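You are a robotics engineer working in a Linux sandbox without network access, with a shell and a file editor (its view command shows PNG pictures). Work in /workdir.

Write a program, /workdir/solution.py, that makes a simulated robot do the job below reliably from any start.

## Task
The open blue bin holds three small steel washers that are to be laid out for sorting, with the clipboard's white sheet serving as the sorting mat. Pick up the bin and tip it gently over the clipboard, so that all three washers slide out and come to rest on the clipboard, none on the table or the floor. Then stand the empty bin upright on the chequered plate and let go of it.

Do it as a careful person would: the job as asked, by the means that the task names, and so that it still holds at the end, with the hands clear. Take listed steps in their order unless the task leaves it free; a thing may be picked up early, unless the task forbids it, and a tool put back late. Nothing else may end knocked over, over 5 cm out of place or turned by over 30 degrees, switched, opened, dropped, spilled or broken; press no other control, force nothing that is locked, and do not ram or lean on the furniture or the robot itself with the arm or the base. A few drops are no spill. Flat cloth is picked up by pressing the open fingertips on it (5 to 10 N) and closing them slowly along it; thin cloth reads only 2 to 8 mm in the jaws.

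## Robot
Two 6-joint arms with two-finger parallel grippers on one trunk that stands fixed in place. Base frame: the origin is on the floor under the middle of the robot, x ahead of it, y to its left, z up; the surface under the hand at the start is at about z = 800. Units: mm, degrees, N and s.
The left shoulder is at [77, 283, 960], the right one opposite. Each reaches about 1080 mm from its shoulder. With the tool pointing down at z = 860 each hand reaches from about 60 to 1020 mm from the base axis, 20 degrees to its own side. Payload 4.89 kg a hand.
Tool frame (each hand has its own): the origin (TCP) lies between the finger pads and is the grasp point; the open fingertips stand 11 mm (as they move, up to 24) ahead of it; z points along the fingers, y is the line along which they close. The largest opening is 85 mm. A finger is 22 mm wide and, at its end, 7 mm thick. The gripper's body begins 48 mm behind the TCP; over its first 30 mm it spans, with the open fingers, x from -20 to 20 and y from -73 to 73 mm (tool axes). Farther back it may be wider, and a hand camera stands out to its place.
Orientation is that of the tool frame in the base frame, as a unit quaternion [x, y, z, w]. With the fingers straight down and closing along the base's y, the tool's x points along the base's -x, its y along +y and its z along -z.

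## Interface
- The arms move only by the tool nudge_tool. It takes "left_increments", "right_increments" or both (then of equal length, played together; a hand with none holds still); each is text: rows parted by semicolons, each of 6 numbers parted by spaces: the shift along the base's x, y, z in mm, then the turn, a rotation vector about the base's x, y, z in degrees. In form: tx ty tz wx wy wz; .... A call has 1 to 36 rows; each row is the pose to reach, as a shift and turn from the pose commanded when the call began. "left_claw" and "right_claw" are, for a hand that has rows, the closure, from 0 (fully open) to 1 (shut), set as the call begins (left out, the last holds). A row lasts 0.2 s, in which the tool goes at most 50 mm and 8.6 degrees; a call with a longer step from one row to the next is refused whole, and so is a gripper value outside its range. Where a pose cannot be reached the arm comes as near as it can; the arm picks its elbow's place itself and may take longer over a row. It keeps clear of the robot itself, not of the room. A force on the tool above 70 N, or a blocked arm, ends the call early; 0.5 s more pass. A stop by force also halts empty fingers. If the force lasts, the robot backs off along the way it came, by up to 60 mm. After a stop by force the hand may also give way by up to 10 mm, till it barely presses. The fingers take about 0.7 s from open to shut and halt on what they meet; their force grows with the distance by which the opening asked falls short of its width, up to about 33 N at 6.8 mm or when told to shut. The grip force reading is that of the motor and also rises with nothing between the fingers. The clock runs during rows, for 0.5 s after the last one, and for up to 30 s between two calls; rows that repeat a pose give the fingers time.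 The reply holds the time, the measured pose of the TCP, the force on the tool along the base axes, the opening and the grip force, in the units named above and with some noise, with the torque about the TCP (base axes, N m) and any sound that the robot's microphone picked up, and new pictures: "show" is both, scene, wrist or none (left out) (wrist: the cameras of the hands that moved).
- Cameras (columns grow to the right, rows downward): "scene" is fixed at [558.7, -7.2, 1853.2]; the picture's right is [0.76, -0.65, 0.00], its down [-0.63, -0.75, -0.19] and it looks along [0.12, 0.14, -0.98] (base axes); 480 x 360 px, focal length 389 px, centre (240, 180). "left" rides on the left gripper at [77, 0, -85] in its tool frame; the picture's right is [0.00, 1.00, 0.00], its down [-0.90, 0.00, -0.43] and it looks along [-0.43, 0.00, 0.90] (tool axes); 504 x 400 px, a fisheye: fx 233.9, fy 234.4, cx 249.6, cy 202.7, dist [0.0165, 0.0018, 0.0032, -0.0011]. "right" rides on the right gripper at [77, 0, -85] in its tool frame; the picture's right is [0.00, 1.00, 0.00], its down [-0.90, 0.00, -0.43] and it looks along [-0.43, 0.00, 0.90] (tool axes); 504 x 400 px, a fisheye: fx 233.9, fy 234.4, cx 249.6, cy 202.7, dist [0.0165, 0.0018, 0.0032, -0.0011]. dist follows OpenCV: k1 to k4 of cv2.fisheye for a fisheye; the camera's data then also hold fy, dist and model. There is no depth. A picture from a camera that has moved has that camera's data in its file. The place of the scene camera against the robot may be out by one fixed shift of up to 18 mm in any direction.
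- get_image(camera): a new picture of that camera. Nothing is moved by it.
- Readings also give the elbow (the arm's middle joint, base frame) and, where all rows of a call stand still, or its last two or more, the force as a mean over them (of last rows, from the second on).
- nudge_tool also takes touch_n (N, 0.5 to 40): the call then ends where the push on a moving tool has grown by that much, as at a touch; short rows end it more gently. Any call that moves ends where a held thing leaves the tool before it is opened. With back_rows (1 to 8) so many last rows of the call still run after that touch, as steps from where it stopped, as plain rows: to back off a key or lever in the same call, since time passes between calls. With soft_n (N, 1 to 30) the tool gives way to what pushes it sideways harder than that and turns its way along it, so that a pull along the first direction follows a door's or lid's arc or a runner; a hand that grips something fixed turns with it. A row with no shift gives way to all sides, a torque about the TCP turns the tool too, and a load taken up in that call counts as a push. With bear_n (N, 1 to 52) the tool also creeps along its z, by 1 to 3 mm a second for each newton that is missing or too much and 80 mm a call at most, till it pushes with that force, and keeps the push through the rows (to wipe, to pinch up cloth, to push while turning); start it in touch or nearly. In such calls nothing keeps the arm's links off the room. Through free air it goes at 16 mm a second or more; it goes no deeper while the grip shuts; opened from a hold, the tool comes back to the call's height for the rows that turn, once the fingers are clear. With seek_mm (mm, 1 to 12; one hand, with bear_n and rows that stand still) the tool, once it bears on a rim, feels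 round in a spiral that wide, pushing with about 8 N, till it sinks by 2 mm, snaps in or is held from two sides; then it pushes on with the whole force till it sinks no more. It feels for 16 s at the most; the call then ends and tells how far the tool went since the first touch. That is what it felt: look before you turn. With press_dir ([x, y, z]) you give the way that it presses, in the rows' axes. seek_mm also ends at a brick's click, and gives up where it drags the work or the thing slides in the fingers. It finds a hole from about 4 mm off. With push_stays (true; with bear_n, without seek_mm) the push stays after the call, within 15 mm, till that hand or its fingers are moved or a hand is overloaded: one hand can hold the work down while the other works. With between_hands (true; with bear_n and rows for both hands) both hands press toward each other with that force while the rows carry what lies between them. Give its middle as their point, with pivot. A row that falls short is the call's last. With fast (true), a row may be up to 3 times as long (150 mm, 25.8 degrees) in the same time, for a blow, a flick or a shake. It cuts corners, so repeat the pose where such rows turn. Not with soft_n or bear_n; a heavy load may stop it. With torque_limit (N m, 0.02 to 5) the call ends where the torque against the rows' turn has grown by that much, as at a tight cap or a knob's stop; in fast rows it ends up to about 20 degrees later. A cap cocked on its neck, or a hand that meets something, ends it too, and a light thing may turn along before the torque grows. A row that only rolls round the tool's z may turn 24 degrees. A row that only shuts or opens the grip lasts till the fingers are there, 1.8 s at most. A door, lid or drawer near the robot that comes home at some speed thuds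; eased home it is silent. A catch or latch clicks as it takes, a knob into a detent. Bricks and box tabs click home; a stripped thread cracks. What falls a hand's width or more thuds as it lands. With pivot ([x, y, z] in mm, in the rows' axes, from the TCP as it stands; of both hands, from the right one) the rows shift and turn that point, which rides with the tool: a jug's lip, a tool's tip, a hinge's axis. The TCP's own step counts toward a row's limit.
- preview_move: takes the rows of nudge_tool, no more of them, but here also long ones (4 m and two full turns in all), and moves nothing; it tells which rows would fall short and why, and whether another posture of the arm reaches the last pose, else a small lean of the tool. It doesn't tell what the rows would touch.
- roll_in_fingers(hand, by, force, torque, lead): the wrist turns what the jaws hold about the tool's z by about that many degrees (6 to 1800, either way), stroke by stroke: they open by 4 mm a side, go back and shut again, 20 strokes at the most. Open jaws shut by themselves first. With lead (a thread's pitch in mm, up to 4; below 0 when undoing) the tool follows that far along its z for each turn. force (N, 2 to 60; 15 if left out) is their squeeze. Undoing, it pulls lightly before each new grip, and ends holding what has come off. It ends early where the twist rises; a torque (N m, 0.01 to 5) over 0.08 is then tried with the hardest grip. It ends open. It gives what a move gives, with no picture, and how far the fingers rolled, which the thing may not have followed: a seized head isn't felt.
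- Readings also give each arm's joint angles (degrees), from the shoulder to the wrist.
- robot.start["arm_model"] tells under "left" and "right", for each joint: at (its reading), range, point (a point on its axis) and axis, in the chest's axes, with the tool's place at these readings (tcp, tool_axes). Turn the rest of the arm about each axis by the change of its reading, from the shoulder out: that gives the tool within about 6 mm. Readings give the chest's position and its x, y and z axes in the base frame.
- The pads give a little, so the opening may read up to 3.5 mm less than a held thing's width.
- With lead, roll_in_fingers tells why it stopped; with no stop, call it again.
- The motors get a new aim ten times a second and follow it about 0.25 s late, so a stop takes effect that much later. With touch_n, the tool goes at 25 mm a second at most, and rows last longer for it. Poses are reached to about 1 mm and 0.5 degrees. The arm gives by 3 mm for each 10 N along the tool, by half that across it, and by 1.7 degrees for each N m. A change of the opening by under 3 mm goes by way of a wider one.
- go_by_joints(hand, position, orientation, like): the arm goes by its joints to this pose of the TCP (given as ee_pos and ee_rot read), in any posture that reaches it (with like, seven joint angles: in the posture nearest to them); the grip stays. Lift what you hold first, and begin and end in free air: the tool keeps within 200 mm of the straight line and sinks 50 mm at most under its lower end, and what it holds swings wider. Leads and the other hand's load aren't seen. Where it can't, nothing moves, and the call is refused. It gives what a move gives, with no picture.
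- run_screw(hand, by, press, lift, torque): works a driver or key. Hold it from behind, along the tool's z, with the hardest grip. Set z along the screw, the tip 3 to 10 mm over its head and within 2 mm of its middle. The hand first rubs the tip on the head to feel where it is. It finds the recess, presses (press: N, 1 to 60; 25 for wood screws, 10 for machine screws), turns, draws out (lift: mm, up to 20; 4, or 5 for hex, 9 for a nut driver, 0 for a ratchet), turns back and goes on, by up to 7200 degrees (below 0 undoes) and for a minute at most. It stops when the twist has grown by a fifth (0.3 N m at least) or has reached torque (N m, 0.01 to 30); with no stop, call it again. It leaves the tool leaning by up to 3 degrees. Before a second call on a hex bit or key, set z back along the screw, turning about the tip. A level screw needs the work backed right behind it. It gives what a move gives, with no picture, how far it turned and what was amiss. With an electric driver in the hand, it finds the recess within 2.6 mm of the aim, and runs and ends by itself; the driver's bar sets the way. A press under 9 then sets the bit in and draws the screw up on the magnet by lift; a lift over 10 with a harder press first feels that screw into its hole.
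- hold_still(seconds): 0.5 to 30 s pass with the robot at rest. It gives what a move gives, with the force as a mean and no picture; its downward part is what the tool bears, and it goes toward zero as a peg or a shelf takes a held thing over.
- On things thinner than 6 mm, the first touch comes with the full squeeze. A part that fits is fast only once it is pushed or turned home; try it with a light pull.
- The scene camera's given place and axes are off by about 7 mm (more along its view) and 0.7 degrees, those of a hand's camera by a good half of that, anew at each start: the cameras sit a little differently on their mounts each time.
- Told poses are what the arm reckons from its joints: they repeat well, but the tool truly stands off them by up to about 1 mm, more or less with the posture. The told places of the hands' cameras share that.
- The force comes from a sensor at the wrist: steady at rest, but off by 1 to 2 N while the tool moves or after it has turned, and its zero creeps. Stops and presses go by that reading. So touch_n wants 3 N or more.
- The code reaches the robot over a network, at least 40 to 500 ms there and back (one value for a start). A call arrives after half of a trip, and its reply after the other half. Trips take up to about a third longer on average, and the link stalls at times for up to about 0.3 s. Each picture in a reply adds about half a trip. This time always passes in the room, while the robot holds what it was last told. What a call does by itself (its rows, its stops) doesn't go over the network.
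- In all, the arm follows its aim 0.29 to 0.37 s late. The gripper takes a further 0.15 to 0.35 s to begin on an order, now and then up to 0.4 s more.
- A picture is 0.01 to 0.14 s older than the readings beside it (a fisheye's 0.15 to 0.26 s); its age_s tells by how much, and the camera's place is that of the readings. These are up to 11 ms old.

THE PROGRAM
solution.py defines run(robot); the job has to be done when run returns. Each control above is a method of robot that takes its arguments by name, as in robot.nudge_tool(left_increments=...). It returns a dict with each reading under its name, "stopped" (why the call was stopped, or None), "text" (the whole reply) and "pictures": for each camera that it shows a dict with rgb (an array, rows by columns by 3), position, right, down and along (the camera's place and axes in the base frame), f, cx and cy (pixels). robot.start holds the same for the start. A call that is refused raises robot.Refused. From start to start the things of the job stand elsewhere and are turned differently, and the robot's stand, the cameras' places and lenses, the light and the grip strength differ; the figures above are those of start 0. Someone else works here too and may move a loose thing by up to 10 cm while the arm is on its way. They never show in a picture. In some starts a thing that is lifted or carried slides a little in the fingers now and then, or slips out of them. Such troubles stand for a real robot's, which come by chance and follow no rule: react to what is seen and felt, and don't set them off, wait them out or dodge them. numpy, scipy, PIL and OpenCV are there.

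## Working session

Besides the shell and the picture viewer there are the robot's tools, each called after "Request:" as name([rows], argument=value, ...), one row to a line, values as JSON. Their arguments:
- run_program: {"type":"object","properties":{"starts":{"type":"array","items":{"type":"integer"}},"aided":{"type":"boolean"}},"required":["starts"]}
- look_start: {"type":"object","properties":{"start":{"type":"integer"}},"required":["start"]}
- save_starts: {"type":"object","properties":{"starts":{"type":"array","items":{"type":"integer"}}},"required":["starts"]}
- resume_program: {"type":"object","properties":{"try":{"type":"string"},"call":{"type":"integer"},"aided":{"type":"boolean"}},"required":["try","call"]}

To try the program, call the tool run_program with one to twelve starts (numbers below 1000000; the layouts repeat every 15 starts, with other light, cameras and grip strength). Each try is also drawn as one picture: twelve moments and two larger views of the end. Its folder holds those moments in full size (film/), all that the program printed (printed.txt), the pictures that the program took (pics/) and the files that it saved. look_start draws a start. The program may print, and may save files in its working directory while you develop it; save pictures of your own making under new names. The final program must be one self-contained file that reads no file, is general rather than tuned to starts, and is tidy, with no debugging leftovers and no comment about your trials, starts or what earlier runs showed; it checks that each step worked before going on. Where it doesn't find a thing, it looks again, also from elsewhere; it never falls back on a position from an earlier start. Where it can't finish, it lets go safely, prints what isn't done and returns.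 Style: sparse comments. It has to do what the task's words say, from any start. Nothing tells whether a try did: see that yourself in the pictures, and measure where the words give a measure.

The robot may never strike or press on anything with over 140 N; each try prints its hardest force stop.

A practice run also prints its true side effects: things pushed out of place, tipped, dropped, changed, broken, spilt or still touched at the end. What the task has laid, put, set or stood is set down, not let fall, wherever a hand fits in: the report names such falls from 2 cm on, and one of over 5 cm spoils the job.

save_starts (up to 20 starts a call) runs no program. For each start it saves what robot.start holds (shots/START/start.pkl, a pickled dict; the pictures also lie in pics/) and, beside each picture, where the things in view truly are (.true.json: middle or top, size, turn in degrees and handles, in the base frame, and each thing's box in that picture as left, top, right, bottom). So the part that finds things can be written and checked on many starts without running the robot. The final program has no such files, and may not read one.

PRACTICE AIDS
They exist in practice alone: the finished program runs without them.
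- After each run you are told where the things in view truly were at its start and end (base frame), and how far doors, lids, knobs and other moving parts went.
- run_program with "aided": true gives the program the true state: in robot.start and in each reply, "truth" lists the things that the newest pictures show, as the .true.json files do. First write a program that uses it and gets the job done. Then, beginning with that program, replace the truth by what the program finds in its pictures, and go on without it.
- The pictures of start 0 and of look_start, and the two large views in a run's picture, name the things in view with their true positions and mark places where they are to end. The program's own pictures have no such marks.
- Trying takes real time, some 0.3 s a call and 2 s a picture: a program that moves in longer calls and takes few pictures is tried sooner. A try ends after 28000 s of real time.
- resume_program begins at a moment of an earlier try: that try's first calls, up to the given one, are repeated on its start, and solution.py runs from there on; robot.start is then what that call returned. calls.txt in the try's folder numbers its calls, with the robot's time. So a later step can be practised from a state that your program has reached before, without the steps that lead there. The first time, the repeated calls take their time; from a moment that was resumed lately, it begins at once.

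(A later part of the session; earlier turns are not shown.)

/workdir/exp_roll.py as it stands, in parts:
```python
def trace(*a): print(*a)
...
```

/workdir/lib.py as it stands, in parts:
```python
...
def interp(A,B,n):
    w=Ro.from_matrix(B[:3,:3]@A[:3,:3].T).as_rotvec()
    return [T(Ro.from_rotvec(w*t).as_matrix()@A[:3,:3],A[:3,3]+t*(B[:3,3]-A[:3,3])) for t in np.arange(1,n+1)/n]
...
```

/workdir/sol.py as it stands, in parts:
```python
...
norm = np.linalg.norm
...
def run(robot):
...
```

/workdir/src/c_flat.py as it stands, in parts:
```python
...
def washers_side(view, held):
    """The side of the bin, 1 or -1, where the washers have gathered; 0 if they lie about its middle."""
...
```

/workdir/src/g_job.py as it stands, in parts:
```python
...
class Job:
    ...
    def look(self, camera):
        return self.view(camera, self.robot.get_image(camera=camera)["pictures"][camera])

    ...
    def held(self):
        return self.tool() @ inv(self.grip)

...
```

```bash
cd /workdir && sed -n 830,1230p solution.py
```

```text
        for spare in (2, 1, 0):
            start = self.tool(planner.hand)
            cost, path = planner.free_move(start, goal, self.bin)
            if cost < IMPOSSIBLE or not spare:
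                return self.follow(path, planner.hand, 45, 8, claw)
            self.follow([shift(*40 * planner.inward(start) + [0, 0, 60]) @ start], planner.hand, claw=claw)

    def park(self, hand):
        goal = arm_at(hand, PARKED[None])[0][0]
        known = [pose for pose in (self.bin, self.sheet, self.plate, goal) if pose is not None]
        for _ in range(3):
            if apart(self.tool(hand), goal)[0] < 15 or not self.travel(Planner(hand, self.post, known), goal):
                return
        raise Unfinished(f"the {hand} hand could not be moved out of the way")

    # Seeing

    def view(self, camera, picture):
        arms = []
        for hand in HANDS:
            tool, spheres = arm_at(hand, np.delete(self.state[f"{hand}_joint angles"], 2)[None])
            arms += [np.column_stack([spheres[0], RADII]), [*apply(tool[0], [0, 0, -25]), 50]]
        if camera in HANDS:
            correction = self.tool(camera)[:3, :3] @ self.camera_shift[camera]
            picture = {**picture, "position": picture["position"] + correction}
        in_hand = self.grip is not None and camera == self.planner.hand
        return View(picture, np.vstack(arms), self.gripper if in_hand else None)

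    def look(self, camera):
        return self.view(camera, self.robot.get_image(camera=camera)["pictures"][camera])

    def look_around(self):
        return [self.look(camera) for camera in CAMERAS]

    def survey(self, views):
        """Find what is missing; where something stays unseen, look again from elsewhere."""
        for outlook in (None, (15, 620, 330), (-25, 700, 230), "last"):
            if self.bin is None:
                pose, quality = find_bin(views, self.tipped_yaw)
                self.bin = pose if quality > 0.45 else None
            for name, kind in FLATS.items():
                if getattr(self, name) is None:
                    score, pose = find_flat(kind, views)
                    setattr(self, name, pose if score > SURE else None)
            if self.post is None:
                self.post = find_post(views)
            missing = [name for name in ("bin", *FLATS) if getattr(self, name) is None]
            if not missing:
                return
            if outlook == "last":
                raise Unfinished("could not find the " + " or the ".join(missing))
            for hand in HANDS:
                if outlook is None:
                    self.park(hand)
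                else:
                    yaw, x, y = np.multiply(outlook, [OUTWARD[hand], 1, OUTWARD[hand]])
                    self.follow([frame(turn(2, yaw) @ turn(1, -20) @ DOWN, [x, y, 1230])], hand)
            views = self.look_around()

    def track(self, name, views):
        """Update the pose of the sheet or the plate, or forget it if in doubt; returns how far it has moved."""
        kind, old = FLATS[name], getattr(self, name)
        if old is None:
            return np.inf
        stayed, pose = refine_flat(kind, views, old, 12)
        moved, elsewhere = find_flat(kind, views, old[:2, 3], 112)
        if moved > stayed + 0.12:
            pose = elsewhere if moved > SURE else None
        elif stayed < SURE:
            pose = old if stayed > -0.2 else None
        setattr(self, name, pose)
        return np.inf if pose is None else moved_by(old, pose, kind.period)

    def refit_bin(self):
        """Refit the resting bin from the hand's camera; returns how far it was from where it was thought to be."""
        old = self.bin
        outline = Outline(self.look(self.planner.hand), apply(old, BIN_MIDDLE), 300)
        pose, quality = fit_bin([outline], old, STANDING if tilt_of(old) < 45 else ON_END, BIN_MIDDLE)
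        if quality < 0.45:
            self.bin = None
            return np.inf
        self.bin = pose
        return moved_by(old, pose)

    def held(self):
        return self.tool() @ inv(self.grip)

    def check_hold(self, view):
        """Measure anew how the bin sits in the fingers."""
        expected, pivot = self.held(), self.grip[:3, 3]
        outlines = [Outline(view, apply(expected, BIN_MIDDLE), 400)]
        pose, quality = fit_bin(outlines, expected, IN_FINGERS, pivot)
        if quality < 0.6:
            for angle in (-40, -20, 20, 40):
                R = turn(1, angle)
                retry = fit_bin(outlines, expected @ frame(R, pivot - R @ pivot), IN_FINGERS, pivot)
                pose, quality = max((pose, quality), retry, key=lambda fit: fit[1])
        if quality > 0.4:
            self.grip = inv(pose) @ self.tool()
        if quality < 0.6 or apart(pose, expected)[0] > 20:
            self.carry([self.held()])  # reads the fingers afresh

    def over_home(self):
        return moved_by(self.home, flat(*self.held()[:2, 3], TABLE, yaw_of(self.held()))) < 45

    def slid(self, mm, degrees):
        return self.grip[2, 3] - self.first_grip[2, 3] > mm or apart(self.grip, self.first_grip)[1] > degrees

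    def poor_hold(self):
        """Whether the bin had better be gripped anew; sooner where it can be set down at once."""
        return self.slid(13, 10) if self.over_home() else not self.poured and self.slid(24, 20)

    def inspect(self, name):
        """Check the hold, and return how far the sheet or the plate has moved."""
        views = self.look_around()
        self.check_hold(views[CAMERAS.index(self.planner.hand)])
        distance = self.track(name, views)
        if distance == np.inf:
            self.start_over()
        return distance

    # Handling the bin

    def plan_grasp(self):
        """Choose the hand and the grasp; if they cannot end the job, turn the bin's home so that others can."""
        def plan(standing):
            return choose_grasp(standing, self.home, self.sheet, self.plate, self.post, self.poured)

        if self.first_grip is None:
            self.home = flat(*self.bin[:2, 3], TABLE, yaw_of(self.bin))
        cost, planner, grip = plan(self.bin)
        if cost >= STUCK:
            turned = (self.home @ flat(0, 0, 0, angle) for angle in sorted(range(-180, 180, 45), key=abs))
            better = next((pose for pose in turned if plan(pose)[0] < STUCK), None)
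            if better is not None:
                self.home = better
                cost, planner, grip = plan(self.bin)
            elif self.poured or cost >= 2 * STUCK:
                raise Unfinished("the bin cannot be brought to the " + ("plate" if self.poured else "clipboard"))
        if planner is None:
            raise Unfinished("no grasp of the bin is within reach")
        return planner, grip

    def pick_up(self):
        planner, grip = self.plan_grasp()
        self.planner, self.placed = planner, False
        self.park(other(planner.hand))
        if self.travel(planner, planner.hover(self.bin, grip), AJAR):
            raise Regrasp
        off = self.refit_bin()
        if off > 30:
            raise Regrasp
        upright = tilt_of(self.bin) < 45
        path = [planner.hover(self.bin, grip), *(self.bin @ shift(z=z) @ grip for z in (16, -22 if upright else 4))]
        if off > 8:
            self.follow(path[:1], mm=20)
        touched = self.follow(path[1:], mm=5, touch_n=4)
        short = (inv(self.bin) @ self.tool())[2, 3] - grip[2, 3]
        if short > 22 or self.refit_bin() > 12:
            self.follow(path[:1])
            raise Regrasp

        self.set_claw(1.0)
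        view, tool = self.look(planner.hand), self.tool()
        seen, quality = fit_bin([Outline(view, apply(self.bin, BIN_MIDDLE), 400)], self.bin, IN_FINGERS, grip[:3, 3])
        if quality < 0.45 or not self.holding():
            self.set_claw(AJAR)
            self.follow(path[:1])
            self.bin = None
            raise Regrasp
        # The fingers and the palm tell where the wall and the rim are, and so how far the camera is off.
        self.grip = inv(seen) @ tool
        self.grip[1, 3] = grip[1, 3]
        if touched and tilt_of(seen) < 3:
            self.grip[2, 3] = np.median([self.grip[2, 3], grip[2, 3], tool[2, 3] - TABLE])
        self.camera_shift[planner.hand] += (inv(self.grip) @ inv(seen) @ tool)[:3, 3]
        self.first_grip, self.gripper, self.bin = self.grip, view.gripper, None

    def carry(self, bins, mm=45.0, degrees=8.0, **guards):
        """Move the held bin through the poses; if it falls, get clear of it."""
        stopped = self.follow(np.asarray(bins) @ self.grip, mm=mm, degrees=degrees, **guards)
        if self.gap() >= 12:
            self.set_claw(1.0)
        if not self.holding():
            self.bin, self.grip = self.held(), None
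            self.tipped_yaw = yaw_of(self.bin)
            if self.gap() >= 12:
                self.set_claw(AJAR)
            self.follow([shift(*70 * self.bin[:3, 2] + [0, 0, 30]) @ self.tool()], mm=15)
            self.park(self.planner.hand)
            self.bin = None
            raise Regrasp
        return stopped

    def transport(self, bins):
        """Carry the bin in short legs, checking the hold between them; returns whether it arrived."""
        *legs, last = np.array_split(bins, 1 + len(bins) // 10)
        for leg in legs:
            stopped = self.carry(leg)
            self.check_hold(self.look(self.planner.hand))
            if stopped or leg[-1][2, 3] - apply(self.held(), BIN_CORNERS)[:, 2].min() > 20:
                return False
        return not self.carry(last)

    def level(self):
        """Bring the bin level at carrying height, unless it is there; returns that pose."""
        path = levelling(self.held())
        distance, angle = apart(self.held(), path[-1])
        if distance > 8 or angle > 5:
            self.carry(path, mm=15)
        return path[-1]

    def lower(self, surface):
        """Lower the bin, level, till it touches a surface at about that height; returns whether it did."""
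        for _ in range(2):
            pose, lowest = levelling(self.held())[-1], apply(self.held(), BIN_CORNERS)[:, 2].min()
            path = [shift(z=height - CARRY) @ pose for height in (min(lowest, CARRY), surface - 12)]
            touched = self.carry(path, mm=4, degrees=2, touch_n=4)
            if not touched or self.held()[2, 3] < surface + 12:
                break
        return bool(touched)

    def release(self):
        self.bin, grip, self.grip = self.held(), self.grip, None
        self.set_claw(AJAR)
        self.follow([self.planner.hover(self.bin, grip)], mm=15)

    def set_aside(self):
        """Stand the bin at its home and let go."""
        if tilt_of(self.held()) > 20:
            self.level()
        for _ in range(3):
            bins = None if self.over_home() else self.planner.to_home(self.grip, self.level(), self.home)[1]
            if bins is None:
                break
            arrived = self.transport(bins)
            self.check_hold(self.look(self.planner.hand))
            if arrived:
                break
        self.lower(TABLE)
        self.release()

    def start_over(self):
        self.set_aside()
        raise Regrasp

    # Steps of the job

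    def bring_to_sheet(self):
        """Carry the bin to where the pour begins; returns the pour's direction and lag."""
        self.level()
        self.inspect("sheet")
        for _ in range(4):
            if self.poor_hold():
                break
            places = self.planner.standing_places(self.grip, self.plate)
            _, bins, way = self.planner.to_sheet(self.grip, self.level(), self.sheet, places)
            if bins is None:
                break
            arrived = self.transport(bins)
            if self.inspect("sheet") < 20 and arrived and not self.poor_hold():
                return way
        self.start_over()

    def tip(self, way, first, last, step, roll=0.0, lift=0.0, dwell=0, **guards):
        tilts = [*np.linspace(first, last, 2 + int(abs(last - first) / step))[1:], *[last] * dwell]
        return self.carry(shift(z=lift) @ pouring(self.sheet, *way, tilts, roll), mm=30, **guards)

    def steepest(self, way, first, wanted):
        """The steepest tilt, up to the wanted one, that the arm can give the bin as it is now held."""
        for last in range(wanted, first, -1):
            bins = pouring(self.sheet, *way, np.linspace(first, last, 9))
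            if self.planner.cost(bins @ self.grip, bins) < IMPOSSIBLE:
                return last
        return first

    def spreading_roll(self, way):
        """Washers along a side wall would come out in a pile; a slight roll away from it lines them up abreast."""
        roll = 6.5 * washers_side(self.look(self.planner.hand), self.held())
        bins = pouring(self.sheet, *way, np.linspace(0, 40, 5), roll)
        return roll if self.planner.cost(bins @ self.grip, bins) < IMPOSSIBLE else 0

    def pour(self):
        """One try at tipping the washers out; it is broken off if the sheet moves or the hold grows poor."""
        way = self.bring_to_sheet()
        roll = self.spreading_roll(way)
        for first, last in ((0, 40), (40, BRINK)):
            stopped = self.tip(way, first, last, 4, roll, touch_n=8)
            if self.inspect("sheet") > 20 or stopped:
                return
            if self.slid(32, 25) or self.steepest(way, last, EMPTYING) < EMPTYING:
                self.start_over()
        for wanted in (119, 125):
            self.tip(way, BRINK, self.steepest(way, BRINK, wanted), 2, dwell=4, touch_n=8)
            self.check_hold(self.look(self.planner.hand))
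            reached = tilt_of(self.held())
            self.tip(way, reached, GLANCE, 5, lift=12)
            view = self.look(self.planner.hand)
            self.check_hold(view)
            self.washers = count_washers(view, self.sheet)
            self.tips += reached >= EMPTYING
            self.poured = self.washers >= 3 or self.tips > 0
            if self.washers >= 3:
                break
        self.tip(way, GLANCE, 0, 7)

    def put_on_plate(self):
        self.level()
        self.inspect("plate")
        for _ in range(4):
            if self.poor_hold():
                break
            places = self.planner.standing_places(self.grip, self.plate)
            _, bins = self.planner.to_plate(self.grip, self.level(), places)
            if bins is None:
                break
            arrived = self.transport(bins)
            if self.inspect("plate") > 20 or not arrived:
                continue
            if not self.lower(PLATE_TOP):
                self.plate = None
                break
            self.release()
            return
        self.start_over()

    def recount(self):
        """While washers are missing, look for them from above, at changing angles against the glare."""
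        for lean in (20, 0, 40):
            if self.washers >= 3 or self.sheet is None:
                return
            pose = self.planner.overlook(self.sheet, lean)
            if self.planner.free_move(self.tool(), pose, self.bin)[0] < 3 and not self.travel(self.planner, pose):
                views = self.look_around()
                if self.track("sheet", views) < np.inf:
                    self.washers = max(self.washers, count_washers(views[CAMERAS.index(self.planner.hand)], self.sheet))

    def check_result(self):
        """Take the hand away and see whether the bin stands on the plate."""
        rested = self.bin
        if self.refit_bin() == np.inf:
            self.bin = rested
        self.recount()
        self.park(self.planner.hand)
        views = self.look_around()
        self.track("plate", views)
        outlines = [Outline(view, apply(self.bin, BIN_MIDDLE)) for view in views]
        pose, quality = fit_bin(outlines, self.bin, STANDING, BIN_MIDDLE)
        if quality < 0.45 or moved_by(self.bin, pose) > 55:
            self.bin = None
        self.survey(views)
        off = np.abs(apply(inv(self.plate), self.bin[:3, 3]))
        self.placed = tilt_of(self.bin) < 8 and (off[:2] < PLATE - 22).all()

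    def do(self):
        views = [self.view(camera, self.state["pictures"][camera]) for camera in CAMERAS]
        for _ in range(16):
            self.survey(views)
            try:
                self.pick_up()
                for _ in range(3):
                    if not self.poured:
                        self.pour()
                if not self.poured:
                    self.start_over()
                self.put_on_plate()
                self.check_result()
                self.poured = self.washers >= 3 or self.tips > 3  # else a washer may have stayed in the bin
                if self.placed and self.poured:
                    return
            except Regrasp:
                pass
            views = self.look_around()
            for name in FLATS:
                self.track(name, views)
        raise Unfinished("too many tries failed")

    def let_go(self):
        try:
            if self.grip is not None:
                self.set_aside()
            if self.planner is not None:
                self.park(self.planner.hand)
        except (Regrasp, Unfinished):
            pass


def run(robot):
    job = Job(robot)
    try:
        job.do()
    except Unfinished as reason:
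        job.let_go()
        print(f"Stopped: {reason}.")
    if job.washers < 3:
        print(f"Not done: only {job.washers} of the 3 washers were seen on the clipboard.")
    if not job.placed:
        print("Not done: the bin does not stand on the plate.")
```

```bash
cd /workdir && nproc && cat > t_roll.py <<'EOF'
import numpy as np, sim2d, itertools, sys
from multiprocessing import Pool
rng=np.random.default_rng(0)
def cases(n):
    out=[]
    while len(out)<n:
        yc=rng.uniform(20,58); xc=rng.uniform(-20,40)
        kind=rng.random()
        if kind<.5:
            p=np.array([[xc+dx,yc+rng.normal(0,5)] for dx in (-27,0,27)])+rng.normal(0,2,(3,2))
        else:
            p=np.array([xc,yc])+rng.normal(0,16,(3,2))
        p[:,1]=np.minimum(p[:,1],59)
        d=np.linalg.norm(p[:,None]-p[None],axis=-1)+99*np.eye(3)
        if d.min()>24.2 and p[:,1].mean()>18: out.append(p)
    return np.array(out)
P=cases(240); mu=rng.uniform(.2,.28,len(P)); mw=rng.uniform(.25,.45,len(P))
m=P[:,:,1].mean(1)
def ev(a):
    name,rho,kn,rate=a
    r=rho if np.isscalar(rho) else np.interp(m,(20,55),rho)
    q=sim2d.run(P,r,kn,rate,mu,mw)
    two=(q[...,0]<90).any(1); edge=(np.abs(q[...,1])>50).any(1)
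    return a, two.mean(), edge.mean(), (two|edge).mean(), [(two|edge)[(m>lo)&(m<=hi)].mean().round(2) for lo,hi in((18,30),(30,42),(42,60))]
jobs=[('none',0,(0,10,25,32),18)]
for rho in (5,6.5,8,10,(4,7),(5,8),(5,10)):
    for kn in ((0,10,25,32),(0,8,18,26),(0,8,14,20),(0,12,32,40)):
        for rate in (18,6):
            jobs.append(('',rho,kn,rate))
with Pool() as p:
    for r in p.imap(ev,jobs): print(r[0][1:], 'two %.2f edge %.2f any %.2f'%r[1:4], r[4], flush=True)
EOF
OMP_NUM_THREADS=1 timeout 560 python3 t_roll.py
```

```text
2
(0, (0, 10, 25, 32), 18) two 0.36 edge 0.80 any 0.91 [np.float64(0.73), np.float64(0.94), np.float64(1.0)]
(5, (0, 10, 25, 32), 18) two 0.15 edge 0.28 any 0.41 [np.float64(0.35), np.float64(0.36), np.float64(0.5)]
(5, (0, 10, 25, 32), 6) two 0.22 edge 0.26 any 0.46 [np.float64(0.35), np.float64(0.45), np.float64(0.54)]
(5, (0, 8, 18, 26), 18) two 0.19 edge 0.39 any 0.55 [np.float64(0.29), np.float64(0.53), np.float64(0.74)]
(5, (0, 8, 18, 26), 6) two 0.23 edge 0.27 any 0.48 [np.float64(0.37), np.float64(0.47), np.float64(0.57)]
(5, (0, 8, 14, 20), 18) two 0.31 edge 0.70 any 0.83 [np.float64(0.59), np.float64(0.85), np.float64(0.98)]
(5, (0, 8, 14, 20), 6) two 0.31 edge 0.40 any 0.62 [np.float64(0.43), np.float64(0.59), np.float64(0.79)]
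(5, (0, 12, 32, 40), 18) two 0.13 edge 0.28 any 0.40 [np.float64(0.3), np.float64(0.38), np.float64(0.48)]
(5, (0, 12, 32, 40), 6) two 0.21 edge 0.25 any 0.44 [np.float64(0.35), np.float64(0.42), np.float64(0.52)]
(6.5, (0, 10, 25, 32), 18) two 0.12 edge 0.36 any 0.47 [np.float64(0.6), np.float64(0.46), np.float64(0.39)]
(6.5, (0, 10, 25, 32), 6) two 0.15 edge 0.33 any 0.47 [np.float64(0.65), np.float64(0.41), np.float64(0.4)]
(6.5, (0, 8, 18, 26), 18) two 0.22 edge 0.27 any 0.47 [np.float64(0.38), np.float64(0.45), np.float64(0.55)]
(6.5, (0, 8, 18, 26), 6) two 0.17 edge 0.32 any 0.48 [np.float64(0.63), np.float64(0.44), np.float64(0.41)]
(6.5, (0, 8, 14, 20), 18) two 0.30 edge 0.63 any 0.79 [np.float64(0.54), np.float64(0.78), np.float64(0.97)]
(6.5, (0, 8, 14, 20), 6) two 0.26 edge 0.33 any 0.57 [np.float64(0.38), np.float64(0.59), np.float64(0.67)]
(6.5, (0, 12, 32, 40), 18) two 0.10 edge 0.35 any 0.45 [np.float64(0.62), np.float64(0.42), np.float64(0.37)]
(6.5, (0, 12, 32, 40), 6) two 0.14 edge 0.32 any 0.45 [np.float64(0.65), np.float64(0.39), np.float64(0.37)]
(8, (0, 10, 25, 32), 18) two 0.12 edge 0.63 any 0.70 [np.float64(0.89), np.float64(0.67), np.float64(0.59)]
(8, (0, 10, 25, 32), 6) two 0.12 edge 0.58 any 0.65 [np.float64(0.89), np.float64(0.64), np.float64(0.49)]
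(8, (0, 8, 18, 26), 18) two 0.16 edge 0.31 any 0.46 [np.float64(0.59), np.float64(0.48), np.float64(0.35)]
(8, (0, 8, 18, 26), 6) two 0.15 edge 0.56 any 0.65 [np.float64(0.89), np.float64(0.65), np.float64(0.49)]
(8, (0, 8, 14, 20), 18) two 0.30 edge 0.50 any 0.69 [np.float64(0.46), np.float64(0.68), np.float64(0.86)]
(8, (0, 8, 14, 20), 6) two 0.24 edge 0.40 any 0.59 [np.float64(0.65), np.float64(0.61), np.float64(0.53)]
(8, (0, 12, 32, 40), 18) two 0.12 edge 0.67 any 0.72 [np.float64(0.9), np.float64(0.68), np.float64(0.62)]
(8, (0, 12, 32, 40), 6) two 0.13 edge 0.60 any 0.67 [np.float64(0.9), np.float64(0.64), np.float64(0.53)]
(10, (0, 10, 25, 32), 18) two 0.30 edge 0.90 any 0.91 [np.float64(1.0), np.float64(0.88), np.float64(0.88)]
(10, (0, 10, 25, 32), 6) two 0.41 edge 0.92 any 0.95 [np.float64(1.0), np.float64(0.93), np.float64(0.92)]
(10, (0, 8, 18, 26), 18) two 0.21 edge 0.65 any 0.71 [np.float64(0.92), np.float64(0.66), np.float64(0.61)]
(10, (0, 8, 18, 26), 6) two 0.43 edge 0.90 any 0.93 [np.float64(1.0), np.float64(0.92), np.float64(0.9)]
(10, (0, 8, 14, 20), 18) two 0.24 edge 0.35 any 0.57 [np.float64(0.49), np.float64(0.56), np.float64(0.62)]
(10, (0, 8, 14, 20), 6) two 0.38 edge 0.78 any 0.85 [np.float64(0.95), np.float64(0.81), np.float64(0.8)]
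(10, (0, 12, 32, 40), 18) two 0.29 edge 0.92 any 0.94 [np.float64(1.0), np.float64(0.94), np.float64(0.9)]
(10, (0, 12, 32, 40), 6) two 0.40 edge 0.91 any 0.94 [np.float64(1.0), np.float64(0.93), np.float64(0.91)]
((4, 7), (0, 10, 25, 32), 18) two 0.13 edge 0.23 any 0.35 [np.float64(0.27), np.float64(0.36), np.float64(0.39)]
((4, 7), (0, 10, 25, 32), 6) two 0.19 edge 0.21 any 0.39 [np.float64(0.35), np.float64(0.46), np.float64(0.36)]
((4, 7), (0, 8, 18, 26), 18) two 0.20 edge 0.28 any 0.47 [np.float64(0.32), np.float64(0.49), np.float64(0.55)]
((4, 7), (0, 8, 18, 26), 6) two 0.20 edge 0.23 any 0.41 [np.float64(0.37), np.float64(0.46), np.float64(0.4)]
((4, 7), (0, 8, 14, 20), 18) two 0.31 edge 0.68 any 0.84 [np.float64(0.63), np.float64(0.85), np.float64(0.97)]
((4, 7), (0, 8, 14, 20), 6) two 0.30 edge 0.31 any 0.58 [np.float64(0.48), np.float64(0.59), np.float64(0.64)]
((4, 7), (0, 12, 32, 40), 18) two 0.13 edge 0.23 any 0.35 [np.float64(0.27), np.float64(0.39), np.float64(0.36)]
((4, 7), (0, 12, 32, 40), 6) two 0.19 edge 0.17 any 0.35 [np.float64(0.33), np.float64(0.39), np.float64(0.33)]
((5, 8), (0, 10, 25, 32), 18) two 0.10 edge 0.38 any 0.47 [np.float64(0.46), np.float64(0.46), np.float64(0.5)]
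((5, 8), (0, 10, 25, 32), 6) two 0.15 edge 0.27 any 0.42 [np.float64(0.4), np.float64(0.41), np.float64(0.43)]
((5, 8), (0, 8, 18, 26), 18) two 0.18 edge 0.22 any 0.40 [np.float64(0.29), np.float64(0.45), np.float64(0.42)]
((5, 8), (0, 8, 18, 26), 6) two 0.17 edge 0.26 any 0.43 [np.float64(0.4), np.float64(0.46), np.float64(0.42)]
((5, 8), (0, 8, 14, 20), 18) two 0.30 edge 0.60 any 0.78 [np.float64(0.59), np.float64(0.81), np.float64(0.88)]
((5, 8), (0, 8, 14, 20), 6) two 0.25 edge 0.29 any 0.53 [np.float64(0.41), np.float64(0.56), np.float64(0.59)]
((5, 8), (0, 12, 32, 40), 18) two 0.09 edge 0.39 any 0.47 [np.float64(0.43), np.float64(0.42), np.float64(0.53)]
((5, 8), (0, 12, 32, 40), 6) two 0.15 edge 0.28 any 0.42 [np.float64(0.4), np.float64(0.39), np.float64(0.46)]
((5, 10), (0, 10, 25, 32), 18) two 0.12 edge 0.59 any 0.65 [np.float64(0.52), np.float64(0.58), np.float64(0.82)]
((5, 10), (0, 10, 25, 32), 6) two 0.14 edge 0.55 any 0.65 [np.float64(0.44), np.float64(0.59), np.float64(0.85)]
((5, 10), (0, 8, 18, 26), 18) two 0.14 edge 0.28 any 0.41 [np.float64(0.3), np.float64(0.42), np.float64(0.48)]
((5, 10), (0, 8, 18, 26), 6) two 0.17 edge 0.51 any 0.64 [np.float64(0.41), np.float64(0.59), np.float64(0.85)]
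((5, 10), (0, 8, 14, 20), 18) two 0.29 edge 0.50 any 0.70 [np.float64(0.56), np.float64(0.75), np.float64(0.76)]
((5, 10), (0, 8, 14, 20), 6) two 0.18 edge 0.37 any 0.53 [np.float64(0.35), np.float64(0.54), np.float64(0.63)]
((5, 10), (0, 12, 32, 40), 18) two 0.11 edge 0.60 any 0.66 [np.float64(0.49), np.float64(0.56), np.float64(0.86)]
((5, 10), (0, 12, 32, 40), 6) two 0.14 edge 0.56 any 0.65 [np.float64(0.44), np.float64(0.59), np.float64(0.85)]
```

```bash
cd /workdir && grep -n "washers_side" -A7 src/*.py exp_roll.py | head -60
```

```text
src/c_flat.py:135:def washers_side(view, held):
src/c_flat.py-136-    """The side of the bin, 1 or -1, where the washers have gathered; 0 if they lie about its middle."""
src/c_flat.py-137-    area = -55, BIN_L - 10, 10 - WALL_Y, WALL_Y - 10
src/c_flat.py-138-    found = find_washers(view, view.rgb[..., 0], held @ shift(z=4), area, view.gripper)
src/c_flat.py-139-    across = np.mean([p[1] for p in found]) if len(found) > 1 else 0
src/c_flat.py-140-    return np.sign(across) * (abs(across) > 18)
src/c_flat.py-141-
src/c_flat.py-142-
--
src/g_job.py:360:        roll = 6.5 * washers_side(self.look(self.planner.hand), self.held())
src/g_job.py-361-        bins = pouring(self.sheet, *way, np.linspace(0, 40, 5), roll)
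src/g_job.py-362-        trace("roll", roll, self.planner.cost(bins @ self.grip, bins))
src/g_job.py-363-        return roll if self.planner.cost(bins @ self.grip, bins) < IMPOSSIBLE else 0
src/g_job.py-364-
src/g_job.py-365-    def pour(self):
src/g_job.py-366-        """One try at tipping the washers out; it is broken off if the sheet moves or the hold grows poor."""
src/g_job.py-367-        way = self.bring_to_sheet()
```

```bash
cd /workdir && python3 - <<'EOF'
s=open('src/c_flat.py').read()
s=s.replace('''def washers_side(view, held):
    """The side of the bin, 1 or -1, where the washers have gathered; 0 if they lie about its middle."""
''','''def washers_offset(view, held):
    """How far to one side of the bin's middle the washers have gathered."""
''').replace('''    across = np.mean([p[1] for p in found]) if len(found) > 1 else 0
    return np.sign(across) * (abs(across) > 18)
''','''    return np.mean([p[1] for p in found]) if len(found) > 1 else 0.0
''')
open('src/c_flat.py','w').write(s)
s=open('src/g_job.py').read()
s=s.replace('''        roll = 6.5 * washers_side(self.look(self.planner.hand), self.held())
''','''        offset = washers_offset(self.look(self.planner.hand), self.held())
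        roll = np.sign(offset) * np.interp(abs(offset), (14, 20, 55), (0, 4, 7))
''').replace('trace("roll", roll,','trace("roll", offset, roll,')
open('src/g_job.py','w').write(s)
EOF
python3 final.py; grep -n "washers_offset" -A4 solution.py; python3 -c "import ast;ast.parse(open('/workdir/solution.py').read())"; cp solution.py final_v3.py
```

```text
unused global _
1227 lines; trace False False False
330:def washers_offset(view, held):
331-    """How far to one side of the bin's middle the washers have gathered."""
332-    area = -55, BIN_L - 10, 10 - WALL_Y, WALL_Y - 10
333-    found = find_washers(view, view.rgb[..., 0], held @ shift(z=4), area, view.gripper)
334-    return np.mean([p[1] for p in found]) if len(found) > 1 else 0.0
--
1107:        offset = washers_offset(self.look(self.planner.hand), self.held())
1108-        roll = np.sign(offset) * np.interp(abs(offset), (14, 20, 55), (0, 4, 7))
1109-        bins = pouring(self.sheet, *way, np.linspace(0, 40, 5), roll)
1110-        return roll if self.planner.cost(bins @ self.grip, bins) < IMPOSSIBLE else 0
1111-
```

Request:
run_program(starts=[124,125,126,127,128,129,130,131,132,133,134,135])

```text
start 124: the program ran to its end; ended at 87 s after 54 calls; force stops 0; side effects: none; picture: runs/036_start124/film.png
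truly, at the start (base frame, mm): parts bin middle [828.0, -140.0, 862.0], turned 90.0 degrees; clipboard middle [629.0, 187.0, 809.0], turned -126.0 degrees; washer middle [843.0, -160.0, 805.0], turned -90.0 degrees; washer middle [828.0, -120.0, 805.0], turned -90.0 degrees; washer middle [808.0, -150.0, 805.0], turned -90.0 degrees; chequered calibration plate middle [1093.0, 244.0, 810.0], turned 142.0 degrees
truly, at the end (base frame, mm): parts bin middle [1078.0, 238.0, 882.0], turned 94.0 degrees; clipboard middle [629.0, 187.0, 809.0], turned -126.0 degrees; washer middle [625.0, 207.0, 806.0], turned 14.0 degrees; washer middle [567.0, 192.0, 806.0], turned 18.0 degrees; washer middle [597.0, 212.0, 806.0], turned 41.0 degrees; chequered calibration plate middle [1093.0, 244.0, 810.0], turned 141.0 degrees; camera swivel middle [530.0, -731.0, 1404.0], turned to -0.0 degrees (shut -75.0, open 30.0)
truly, parts that move: camera swivel turns from -75 (shut) to 30 (open) degrees: -0 at the start, -0 to -0 on the way, -0 at the end

start 125: the program ran to its end; ended at 82 s after 50 calls; force stops 0; side effects: none; picture: runs/036_start125/film.png
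truly, at the start (base frame, mm): parts bin middle [680.0, -261.0, 862.0], turned 90.0 degrees; clipboard middle [623.0, 70.0, 809.0], turned 140.0 degrees; washer middle [695.0, -281.0, 805.0], turned -90.0 degrees; washer middle [680.0, -241.0, 805.0], turned -90.0 degrees; washer middle [660.0, -271.0, 805.0], turned -90.0 degrees; chequered calibration plate middle [937.0, 171.0, 810.0], turned 103.0 degrees
truly, at the end (base frame, mm): parts bin middle [938.0, 172.0, 882.0], turned 102.0 degrees; clipboard middle [623.0, 70.0, 809.0], turned 140.0 degrees; washer middle [645.0, 78.0, 806.0], turned -9.0 degrees; washer middle [599.0, 88.0, 806.0], turned 7.0 degrees; washer middle [622.0, 82.0, 806.0], turned 33.0 degrees; chequered calibration plate middle [937.0, 171.0, 810.0], turned 103.0 degrees; camera swivel middle [480.0, -681.0, 1404.0], turned to -0.0 degrees (shut -75.0, open 30.0); upper clamp knob middle [539.0, -646.0, 1109.0], turned to 0.0 degrees (shut 0.0, open 180.0); depth camera middle [499.0, -670.0, 1475.0], turned to 20.0 degrees (shut 0.0, open 35.0)
truly, parts that move: upper clamp knob turns from 0 (shut) to 180 (open) degrees: 0 at the start, 0 to 0 on the way, 0 at the end; camera swivel turns from -75 (shut) to 30 (open) degrees: -0 at the start, -0 to -0 on the way, -0 at the end; depth camera turns from 0 (shut) to 35 (open) degrees: 20 at the start, 20 to 20 on the way, 20 at the end

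start 126: the program ran to its end; ended at 78 s after 50 calls; force stops 0; side effects: none; picture: runs/036_start126/film.png
truly, at the start (base frame, mm): parts bin middle [730.0, -170.0, 862.0], turned 90.0 degrees; clipboard middle [630.0, 143.0, 809.0], turned 54.0 degrees; washer middle [745.0, -190.0, 805.0], turned -90.0 degrees; washer middle [730.0, -150.0, 805.0], turned -90.0 degrees; washer middle [710.0, -180.0, 805.0], turned -90.0 degrees; chequered calibration plate middle [988.0, 108.0, 810.0], turned 20.0 degrees
truly, at the end (base frame, mm): parts bin middle [986.0, 113.0, 882.0], turned 112.0 degrees; clipboard middle [630.0, 143.0, 809.0], turned 54.0 degrees; washer middle [688.0, 121.0, 806.0], turned 2.0 degrees; washer middle [644.0, 147.0, 806.0], turned 28.0 degrees; washer middle [681.0, 145.0, 806.0], turned -83.0 degrees; chequered calibration plate middle [988.0, 108.0, 810.0], turned 20.0 degrees; camera swivel middle [530.0, -731.0, 1404.0], turned to -0.0 degrees (shut -75.0, open 30.0)
truly, parts that move: camera swivel turns from -75 (shut) to 30 (open) degrees: -0 at the start, -0 to -0 on the way, -0 at the end

start 127: the program ran to its end; ended at 79 s after 49 calls; force stops 0; side effects: none; picture: runs/036_start127/film.png
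truly, at the start (base frame, mm): parts bin middle [745.0, -190.0, 862.0], turned 90.0 degrees; clipboard middle [555.0, 94.0, 809.0], turned -19.0 degrees; washer middle [760.0, -210.0, 805.0], turned -90.0 degrees; washer middle [745.0, -170.0, 805.0], turned -90.0 degrees; washer middle [725.0, -200.0, 805.0], turned -90.0 degrees; chequered calibration plate middle [879.0, 312.0, 810.0], turned 77.0 degrees
truly, at the end (base frame, mm): parts bin middle [886.0, 319.0, 882.0], turned 167.0 degrees; clipboard middle [555.0, 94.0, 809.0], turned -19.0 degrees; washer middle [576.0, 63.0, 806.0], turned 28.0 degrees; washer middle [528.0, 76.0, 806.0], turned 2.0 degrees; washer middle [557.0, 87.0, 806.0], turned 30.0 degrees; chequered calibration plate middle [879.0, 312.0, 810.0], turned 77.0 degrees

start 128: the program ran to its end; ended at 85 s after 50 calls; force stops 0; side effects: none; picture: runs/036_start128/film.png
truly, at the start (base frame, mm): parts bin middle [730.0, -231.0, 862.0], turned 90.0 degrees; clipboard middle [604.0, 112.0, 809.0], turned 17.0 degrees; washer middle [745.0, -251.0, 805.0], turned -90.0 degrees; washer middle [730.0, -211.0, 805.0], turned -90.0 degrees; washer middle [710.0, -241.0, 805.0], turned -90.0 degrees; chequered calibration plate middle [1028.0, 34.0, 810.0], turned -98.0 degrees
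truly, at the end (base frame, mm): parts bin middle [1024.0, 35.0, 882.0], turned 112.0 degrees; clipboard middle [604.0, 112.0, 809.0], turned 17.0 degrees; washer middle [634.0, 79.0, 806.0], turned -32.0 degrees; washer middle [588.0, 96.0, 806.0], turned -1.0 degrees; washer middle [610.0, 87.0, 806.0], turned 52.0 degrees; chequered calibration plate middle [1028.0, 34.0, 810.0], turned -98.0 degrees; camera swivel middle [530.0, -731.0, 1404.0], turned to -0.0 degrees (shut -75.0, open 30.0)
truly, parts that move: camera swivel turns from -75 (shut) to 30 (open) degrees: -0 at the start, -0 to -0 on the way, -0 at the end

start 129: the program ran to its end; ended at 97 s after 63 calls; force stops 0; side effects: none; picture: runs/036_start129/film.png
truly, at the start (base frame, mm): parts bin middle [784.0, -140.0, 862.0], turned 90.0 degrees; clipboard middle [621.0, 199.0, 809.0], turned -89.0 degrees; washer middle [799.0, -160.0, 805.0], turned -90.0 degrees; washer middle [784.0, -120.0, 805.0], turned -90.0 degrees; washer middle [764.0, -150.0, 805.0], turned -90.0 degrees; chequered calibration plate middle [1041.0, 247.0, 810.0], turned -80.0 degrees
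truly, at the end (base frame, mm): parts bin middle [1039.0, 244.0, 882.0], turned 10.0 degrees; clipboard middle [621.0, 199.0, 809.0], turned -89.0 degrees; washer middle [593.0, 218.0, 806.0], turned 43.0 degrees; washer middle [595.0, 148.0, 806.0], turned 59.0 degrees; washer middle [591.0, 180.0, 806.0], turned -13.0 degrees; chequered calibration plate middle [1041.0, 247.0, 810.0], turned -80.0 degrees; camera swivel middle [530.0, -731.0, 1404.0], turned to -0.0 degrees (shut -75.0, open 30.0)
truly, parts that move: camera swivel turns from -75 (shut) to 30 (open) degrees: -0 at the start, -0 to -0 on the way, -0 at the end

start 130: the program ran to its end; ended at 177 s after 114 calls; force stops 0; side effects: none; picture: runs/036_start130/film.png
truly, at the start (base frame, mm): parts bin middle [680.0, -179.0, 862.0], turned 90.0 degrees; clipboard middle [555.0, 73.0, 809.0], turned -162.0 degrees; washer middle [695.0, -199.0, 805.0], turned -90.0 degrees; washer middle [680.0, -159.0, 805.0], turned -90.0 degrees; washer middle [660.0, -189.0, 805.0], turned -90.0 degrees; chequered calibration plate middle [876.0, 178.0, 810.0], turned 126.0 degrees
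truly, at the end (base frame, mm): parts bin middle [882.0, 194.0, 882.0], turned 34.0 degrees; clipboard middle [555.0, 73.0, 809.0], turned -162.0 degrees; washer middle [528.0, 120.0, 806.0], turned -34.0 degrees; washer middle [503.0, 129.0, 806.0], turned 4.0 degrees; washer middle [509.0, 105.0, 806.0], turned -20.0 degrees; chequered calibration plate middle [876.0, 178.0, 810.0], turned 126.0 degrees; camera swivel middle [480.0, -681.0, 1404.0], turned to -0.0 degrees (shut -75.0, open 30.0); upper clamp knob middle [539.0, -646.0, 1109.0], turned to 0.0 degrees (shut 0.0, open 180.0); depth camera middle [499.0, -670.0, 1475.0], turned to 20.0 degrees (shut 0.0, open 35.0)
truly, parts that move: camera swivel turns from -75 (shut) to 30 (open) degrees: -0 at the start, -0 to -0 on the way, -0 at the end; upper clamp knob turns from 0 (shut) to 180 (open) degrees: 0 at the start, 0 to 0 on the way, 0 at the end; depth camera turns from 0 (shut) to 35 (open) degrees: 20 at the start, 20 to 20 on the way, 20 at the end

start 131: the program ran to its end; ended at 117 s after 66 calls; force stops 0; side effects: none; picture: runs/036_start131/film.png
truly, at the start (base frame, mm): parts bin middle [780.0, -9.0, 862.0], turned 90.0 degrees; clipboard middle [693.0, 473.0, 809.0], turned 41.0 degrees; washer middle [795.0, -29.0, 805.0], turned -90.0 degrees; washer middle [780.0, 11.0, 805.0], turned -90.0 degrees; washer middle [760.0, -19.0, 805.0], turned -90.0 degrees; chequered calibration plate middle [1073.0, 341.0, 810.0], turned 88.0 degrees
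truly, at the end (base frame, mm): parts bin middle [1068.0, 342.0, 882.0], turned 148.0 degrees; clipboard middle [693.0, 473.0, 809.0], turned 41.0 degrees; washer middle [731.0, 476.0, 806.0], turned 3.0 degrees; washer middle [688.0, 443.0, 806.0], turned 35.0 degrees; washer middle [713.0, 449.0, 806.0], turned 63.0 degrees; chequered calibration plate middle [1073.0, 341.0, 810.0], turned 88.0 degrees; camera swivel middle [580.0, -681.0, 1404.0], turned to -0.0 degrees (shut -75.0, open 30.0); depth camera middle [599.0, -670.0, 1475.0], turned to 20.0 degrees (shut 0.0, open 35.0); upper clamp knob middle [639.0, -645.0, 1109.0], turned to 0.0 degrees (shut 0.0, open 180.0)
truly, parts that move: camera swivel turns from -75 (shut) to 30 (open) degrees: -0 at the start, -0 to -0 on the way, -0 at the end; depth camera turns from 0 (shut) to 35 (open) degrees: 20 at the start, 20 to 20 on the way, 20 at the end; upper clamp knob turns from 0 (shut) to 180 (open) degrees: 0 at the start, 0 to 0 on the way, 0 at the end

start 132: the program ran to its end; ended at 81 s after 54 calls; force stops 0; side effects: none; picture: runs/036_start132/film.png
truly, at the start (base frame, mm): parts bin middle [670.0, 187.0, 862.0], turned -90.0 degrees; clipboard middle [659.0, -232.0, 809.0], turned -115.0 degrees; washer middle [655.0, 207.0, 805.0], turned 90.0 degrees; washer middle [670.0, 167.0, 805.0], turned 90.0 degrees; washer middle [690.0, 197.0, 805.0], turned 90.0 degrees; chequered calibration plate middle [349.0, 22.0, 810.0], turned -89.0 degrees; yellow cylinder middle [330.0, -453.0, 896.0], turned 90.0 degrees
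truly, at the end (base frame, mm): parts bin middle [358.0, 19.0, 882.0], turned -178.0 degrees; clipboard middle [659.0, -232.0, 809.0], turned -115.0 degrees; washer middle [686.0, -224.0, 806.0], turned -49.0 degrees; washer middle [632.0, -217.0, 806.0], turned -11.0 degrees; washer middle [653.0, -235.0, 806.0], turned 53.0 degrees; chequered calibration plate middle [349.0, 22.0, 810.0], turned -89.0 degrees; yellow cylinder middle [330.0, -453.0, 896.0], turned 90.0 degrees

start 133: the program ran to its end; ended at 215 s after 144 calls; force stops 0; side effects: none; picture: runs/036_start133/film.png
truly, at the start (base frame, mm): parts bin middle [687.0, -190.0, 862.0], turned 90.0 degrees; clipboard middle [587.0, 100.0, 809.0], turned 0.0 degrees; washer middle [702.0, -210.0, 805.0], turned -90.0 degrees; washer middle [687.0, -170.0, 805.0], turned -90.0 degrees; washer middle [667.0, -200.0, 805.0], turned -90.0 degrees; chequered calibration plate middle [896.0, 155.0, 810.0], turned 19.0 degrees
truly, at the end (base frame, mm): parts bin middle [895.0, 150.0, 882.0], turned 108.0 degrees; clipboard middle [587.0, 100.0, 809.0], turned 0.0 degrees; washer middle [561.0, 74.0, 806.0], turned 36.0 degrees; washer middle [547.0, 119.0, 806.0], turned 111.0 degrees; washer middle [536.0, 78.0, 806.0], turned -8.0 degrees; chequered calibration plate middle [896.0, 155.0, 810.0], turned 19.0 degrees

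start 134: the program ran to its end; ended at 91 s after 55 calls; force stops 0; side effects: none; picture: runs/036_start134/film.png
truly, at the start (base frame, mm): parts bin middle [730.0, -53.0, 862.0], turned 90.0 degrees; clipboard middle [601.0, 203.0, 809.0], turned -14.0 degrees; washer middle [745.0, -73.0, 805.0], turned -90.0 degrees; washer middle [730.0, -33.0, 805.0], turned -90.0 degrees; washer middle [710.0, -63.0, 805.0], turned -90.0 degrees; chequered calibration plate middle [927.0, 401.0, 810.0], turned -178.0 degrees
truly, at the end (base frame, mm): parts bin middle [929.0, 406.0, 882.0], turned 60.0 degrees; clipboard middle [601.0, 203.0, 809.0], turned -14.0 degrees; washer middle [601.0, 184.0, 806.0], turned 22.0 degrees; washer middle [548.0, 180.0, 806.0], turned 21.0 degrees; washer middle [572.0, 185.0, 806.0], turned 61.0 degrees; chequered calibration plate middle [927.0, 401.0, 810.0], turned -179.0 degrees; camera swivel middle [530.0, -681.0, 1404.0], turned to -0.0 degrees (shut -75.0, open 30.0); depth camera middle [549.0, -670.0, 1475.0], turned to 20.0 degrees (shut 0.0, open 35.0); upper clamp knob middle [589.0, -645.0, 1109.0], turned to 0.0 degrees (shut 0.0, open 180.0)
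truly, parts that move: camera swivel turns from -75 (shut) to 30 (open) degrees: -0 at the start, -0 to -0 on the way, -0 at the end; depth camera turns from 0 (shut) to 35 (open) degrees: 20 at the start, 20 to 20 on the way, 20 at the end; upper clamp knob turns from 0 (shut) to 180 (open) degrees: 0 at the start, 0 to 0 on the way, 0 at the end

start 135: the program ran to its end; ended at 75 s after 50 calls; force stops 0; side effects: none; picture: runs/036_start135/film.png
truly, at the start (base frame, mm): parts bin middle [730.0, -119.0, 862.0], turned 90.0 degrees; clipboard middle [579.0, 144.0, 809.0], turned 5.0 degrees; washer middle [745.0, -139.0, 805.0], turned -90.0 degrees; washer middle [730.0, -99.0, 805.0], turned -90.0 degrees; washer middle [710.0, -129.0, 805.0], turned -90.0 degrees; chequered calibration plate middle [960.0, 193.0, 810.0], turned 49.0 degrees
truly, at the end (base frame, mm): parts bin middle [963.0, 191.0, 882.0], turned 139.0 degrees; clipboard middle [579.0, 144.0, 809.0], turned 5.0 degrees; washer middle [610.0, 117.0, 806.0], turned -14.0 degrees; washer middle [560.0, 132.0, 806.0], turned 15.0 degrees; washer middle [582.0, 117.0, 806.0], turned 14.0 degrees; chequered calibration plate middle [960.0, 193.0, 810.0], turned 49.0 degrees
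```

```bash
cd /workdir && for d in runs/036_start*; do echo "== $d: $(cat $d/printed.txt)"; done; cut -c1-170 runs/036_start133/calls.txt | head -150
```

```text
== runs/036_start124: 
== runs/036_start125: 
== runs/036_start126: 
== runs/036_start127: 
== runs/036_start128: 
== runs/036_start129: 
== runs/036_start130: 
== runs/036_start131: 
== runs/036_start132: 
== runs/036_start133: 
== runs/036_start134: 
== runs/036_start135: 
1 6.2 s nudge_tool
2 13.1 s nudge_tool
3 14.3 s nudge_tool
4 14.6 s get_image
5 15.8 s nudge_tool
6 19.9 s nudge_tool
7 20.1 s get_image
8 22.8 s nudge_tool
9 22.9 s get_image
10 25.0 s nudge_tool
11 25.2 s get_image
12 25.6 s get_image
13 25.9 s get_image
14 27.2 s nudge_tool
15 30.0 s nudge_tool
16 32.2 s nudge_tool
17 34.1 s nudge_tool
18 34.3 s get_image
19 34.7 s get_image
20 35.0 s get_image
21 38.1 s nudge_tool
22 38.3 s get_image
23 39.6 s nudge_tool
24 43.7 s nudge_tool
25 43.9 s get_image
26 45.6 s nudge_tool
27 45.8 s get_image
28 46.1 s get_image
29 46.5 s get_image
30 49.7 s nudge_tool
31 49.9 s get_image
32 53.9 s nudge_tool
33 54.1 s get_image
34 57.0 s nudge_tool
35 57.2 s get_image
36 59.2 s nudge_tool
37 59.5 s get_image
38 59.8 s get_image
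39 60.1 s get_image
40 63.4 s nudge_tool
41 64.3 s nudge_tool
42 71.0 s nudge_tool
43 71.2 s get_image
44 71.5 s get_image
45 71.9 s get_image
46 80.0 s nudge_tool
47 80.3 s get_image
48 81.6 s nudge_tool
49 85.6 s nudge_tool
50 85.8 s get_image
51 88.4 s nudge_tool
52 88.6 s get_image
53 90.5 s nudge_tool
54 90.7 s get_image
55 91.0 s get_image
56 91.4 s get_image
57 94.4 s nudge_tool
58 94.6 s get_image
59 94.9 s get_image
60 95.3 s get_image
61 96.2 s get_image
62 99.5 s nudge_tool
63 99.7 s get_image
64 100.1 s get_image
65 100.4 s get_image
66 104.2 s nudge_tool
67 104.3 s get_image
68 104.7 s get_image
69 105.0 s get_image
70 109.2 s nudge_tool
71 109.4 s get_image
72 111.9 s nudge_tool
73 112.1 s get_image
74 117.0 s nudge_tool
75 117.2 s get_image
76 119.7 s nudge_tool
77 119.9 s get_image
78 123.1 s nudge_tool
79 123.3 s get_image
80 123.6 s get_image
81 124.0 s get_image
82 127.1 s nudge_tool
83 127.3 s get_image
84 129.7 s nudge_tool
85 129.9 s get_image
86 133.6 s nudge_tool
87 134.9 s nudge_tool
88 137.2 s nudge_tool
89 139.0 s nudge_tool
90 139.2 s get_image
91 139.6 s get_image
92 139.9 s get_image
93 144.0 s nudge_tool
94 144.2 s get_image
95 144.6 s get_image
96 145.0 s get_image
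97 145.3 s get_image
98 149.4 s nudge_tool
99 149.6 s get_image
100 153.9 s nudge_tool
101 154.2 s get_image
102 156.6 s nudge_tool
103 156.8 s get_image
104 158.9 s nudge_tool
105 159.1 s get_image
106 159.4 s get_image
107 159.8 s get_image
108 163.2 s nudge_tool
109 163.4 s get_image
110 166.3 s nudge_tool
111 166.5 s get_image
112 166.8 s get_image
113 167.2 s get_image
114 167.9 s get_image
115 171.3 s nudge_tool
116 171.5 s get_image
117 171.8 s get_image
118 172.1 s get_image
119 175.8 s nudge_tool
120 176.0 s get_image
121 176.3 s get_image
122 176.7 s get_image
123 183.5 s nudge_tool
124 183.7 s get_image
125 186.9 s nudge_tool
126 187.2 s get_image
127 190.4 s nudge_tool
128 190.6 s get_image
129 190.9 s get_image
130 191.3 s get_image
131 194.1 s nudge_tool
132 194.3 s get_image
133 196.8 s nudge_tool
134 197.0 s get_image
135 197.3 s get_image
136 197.6 s get_image
137 201.7 s nudge_tool
138 203.9 s nudge_tool
139 206.0 s nudge_tool
140 206.2 s get_image
141 214.0 s nudge_tool
142 214.2 s get_image
143 214.5 s get_image
144 214.8 s get_image
```

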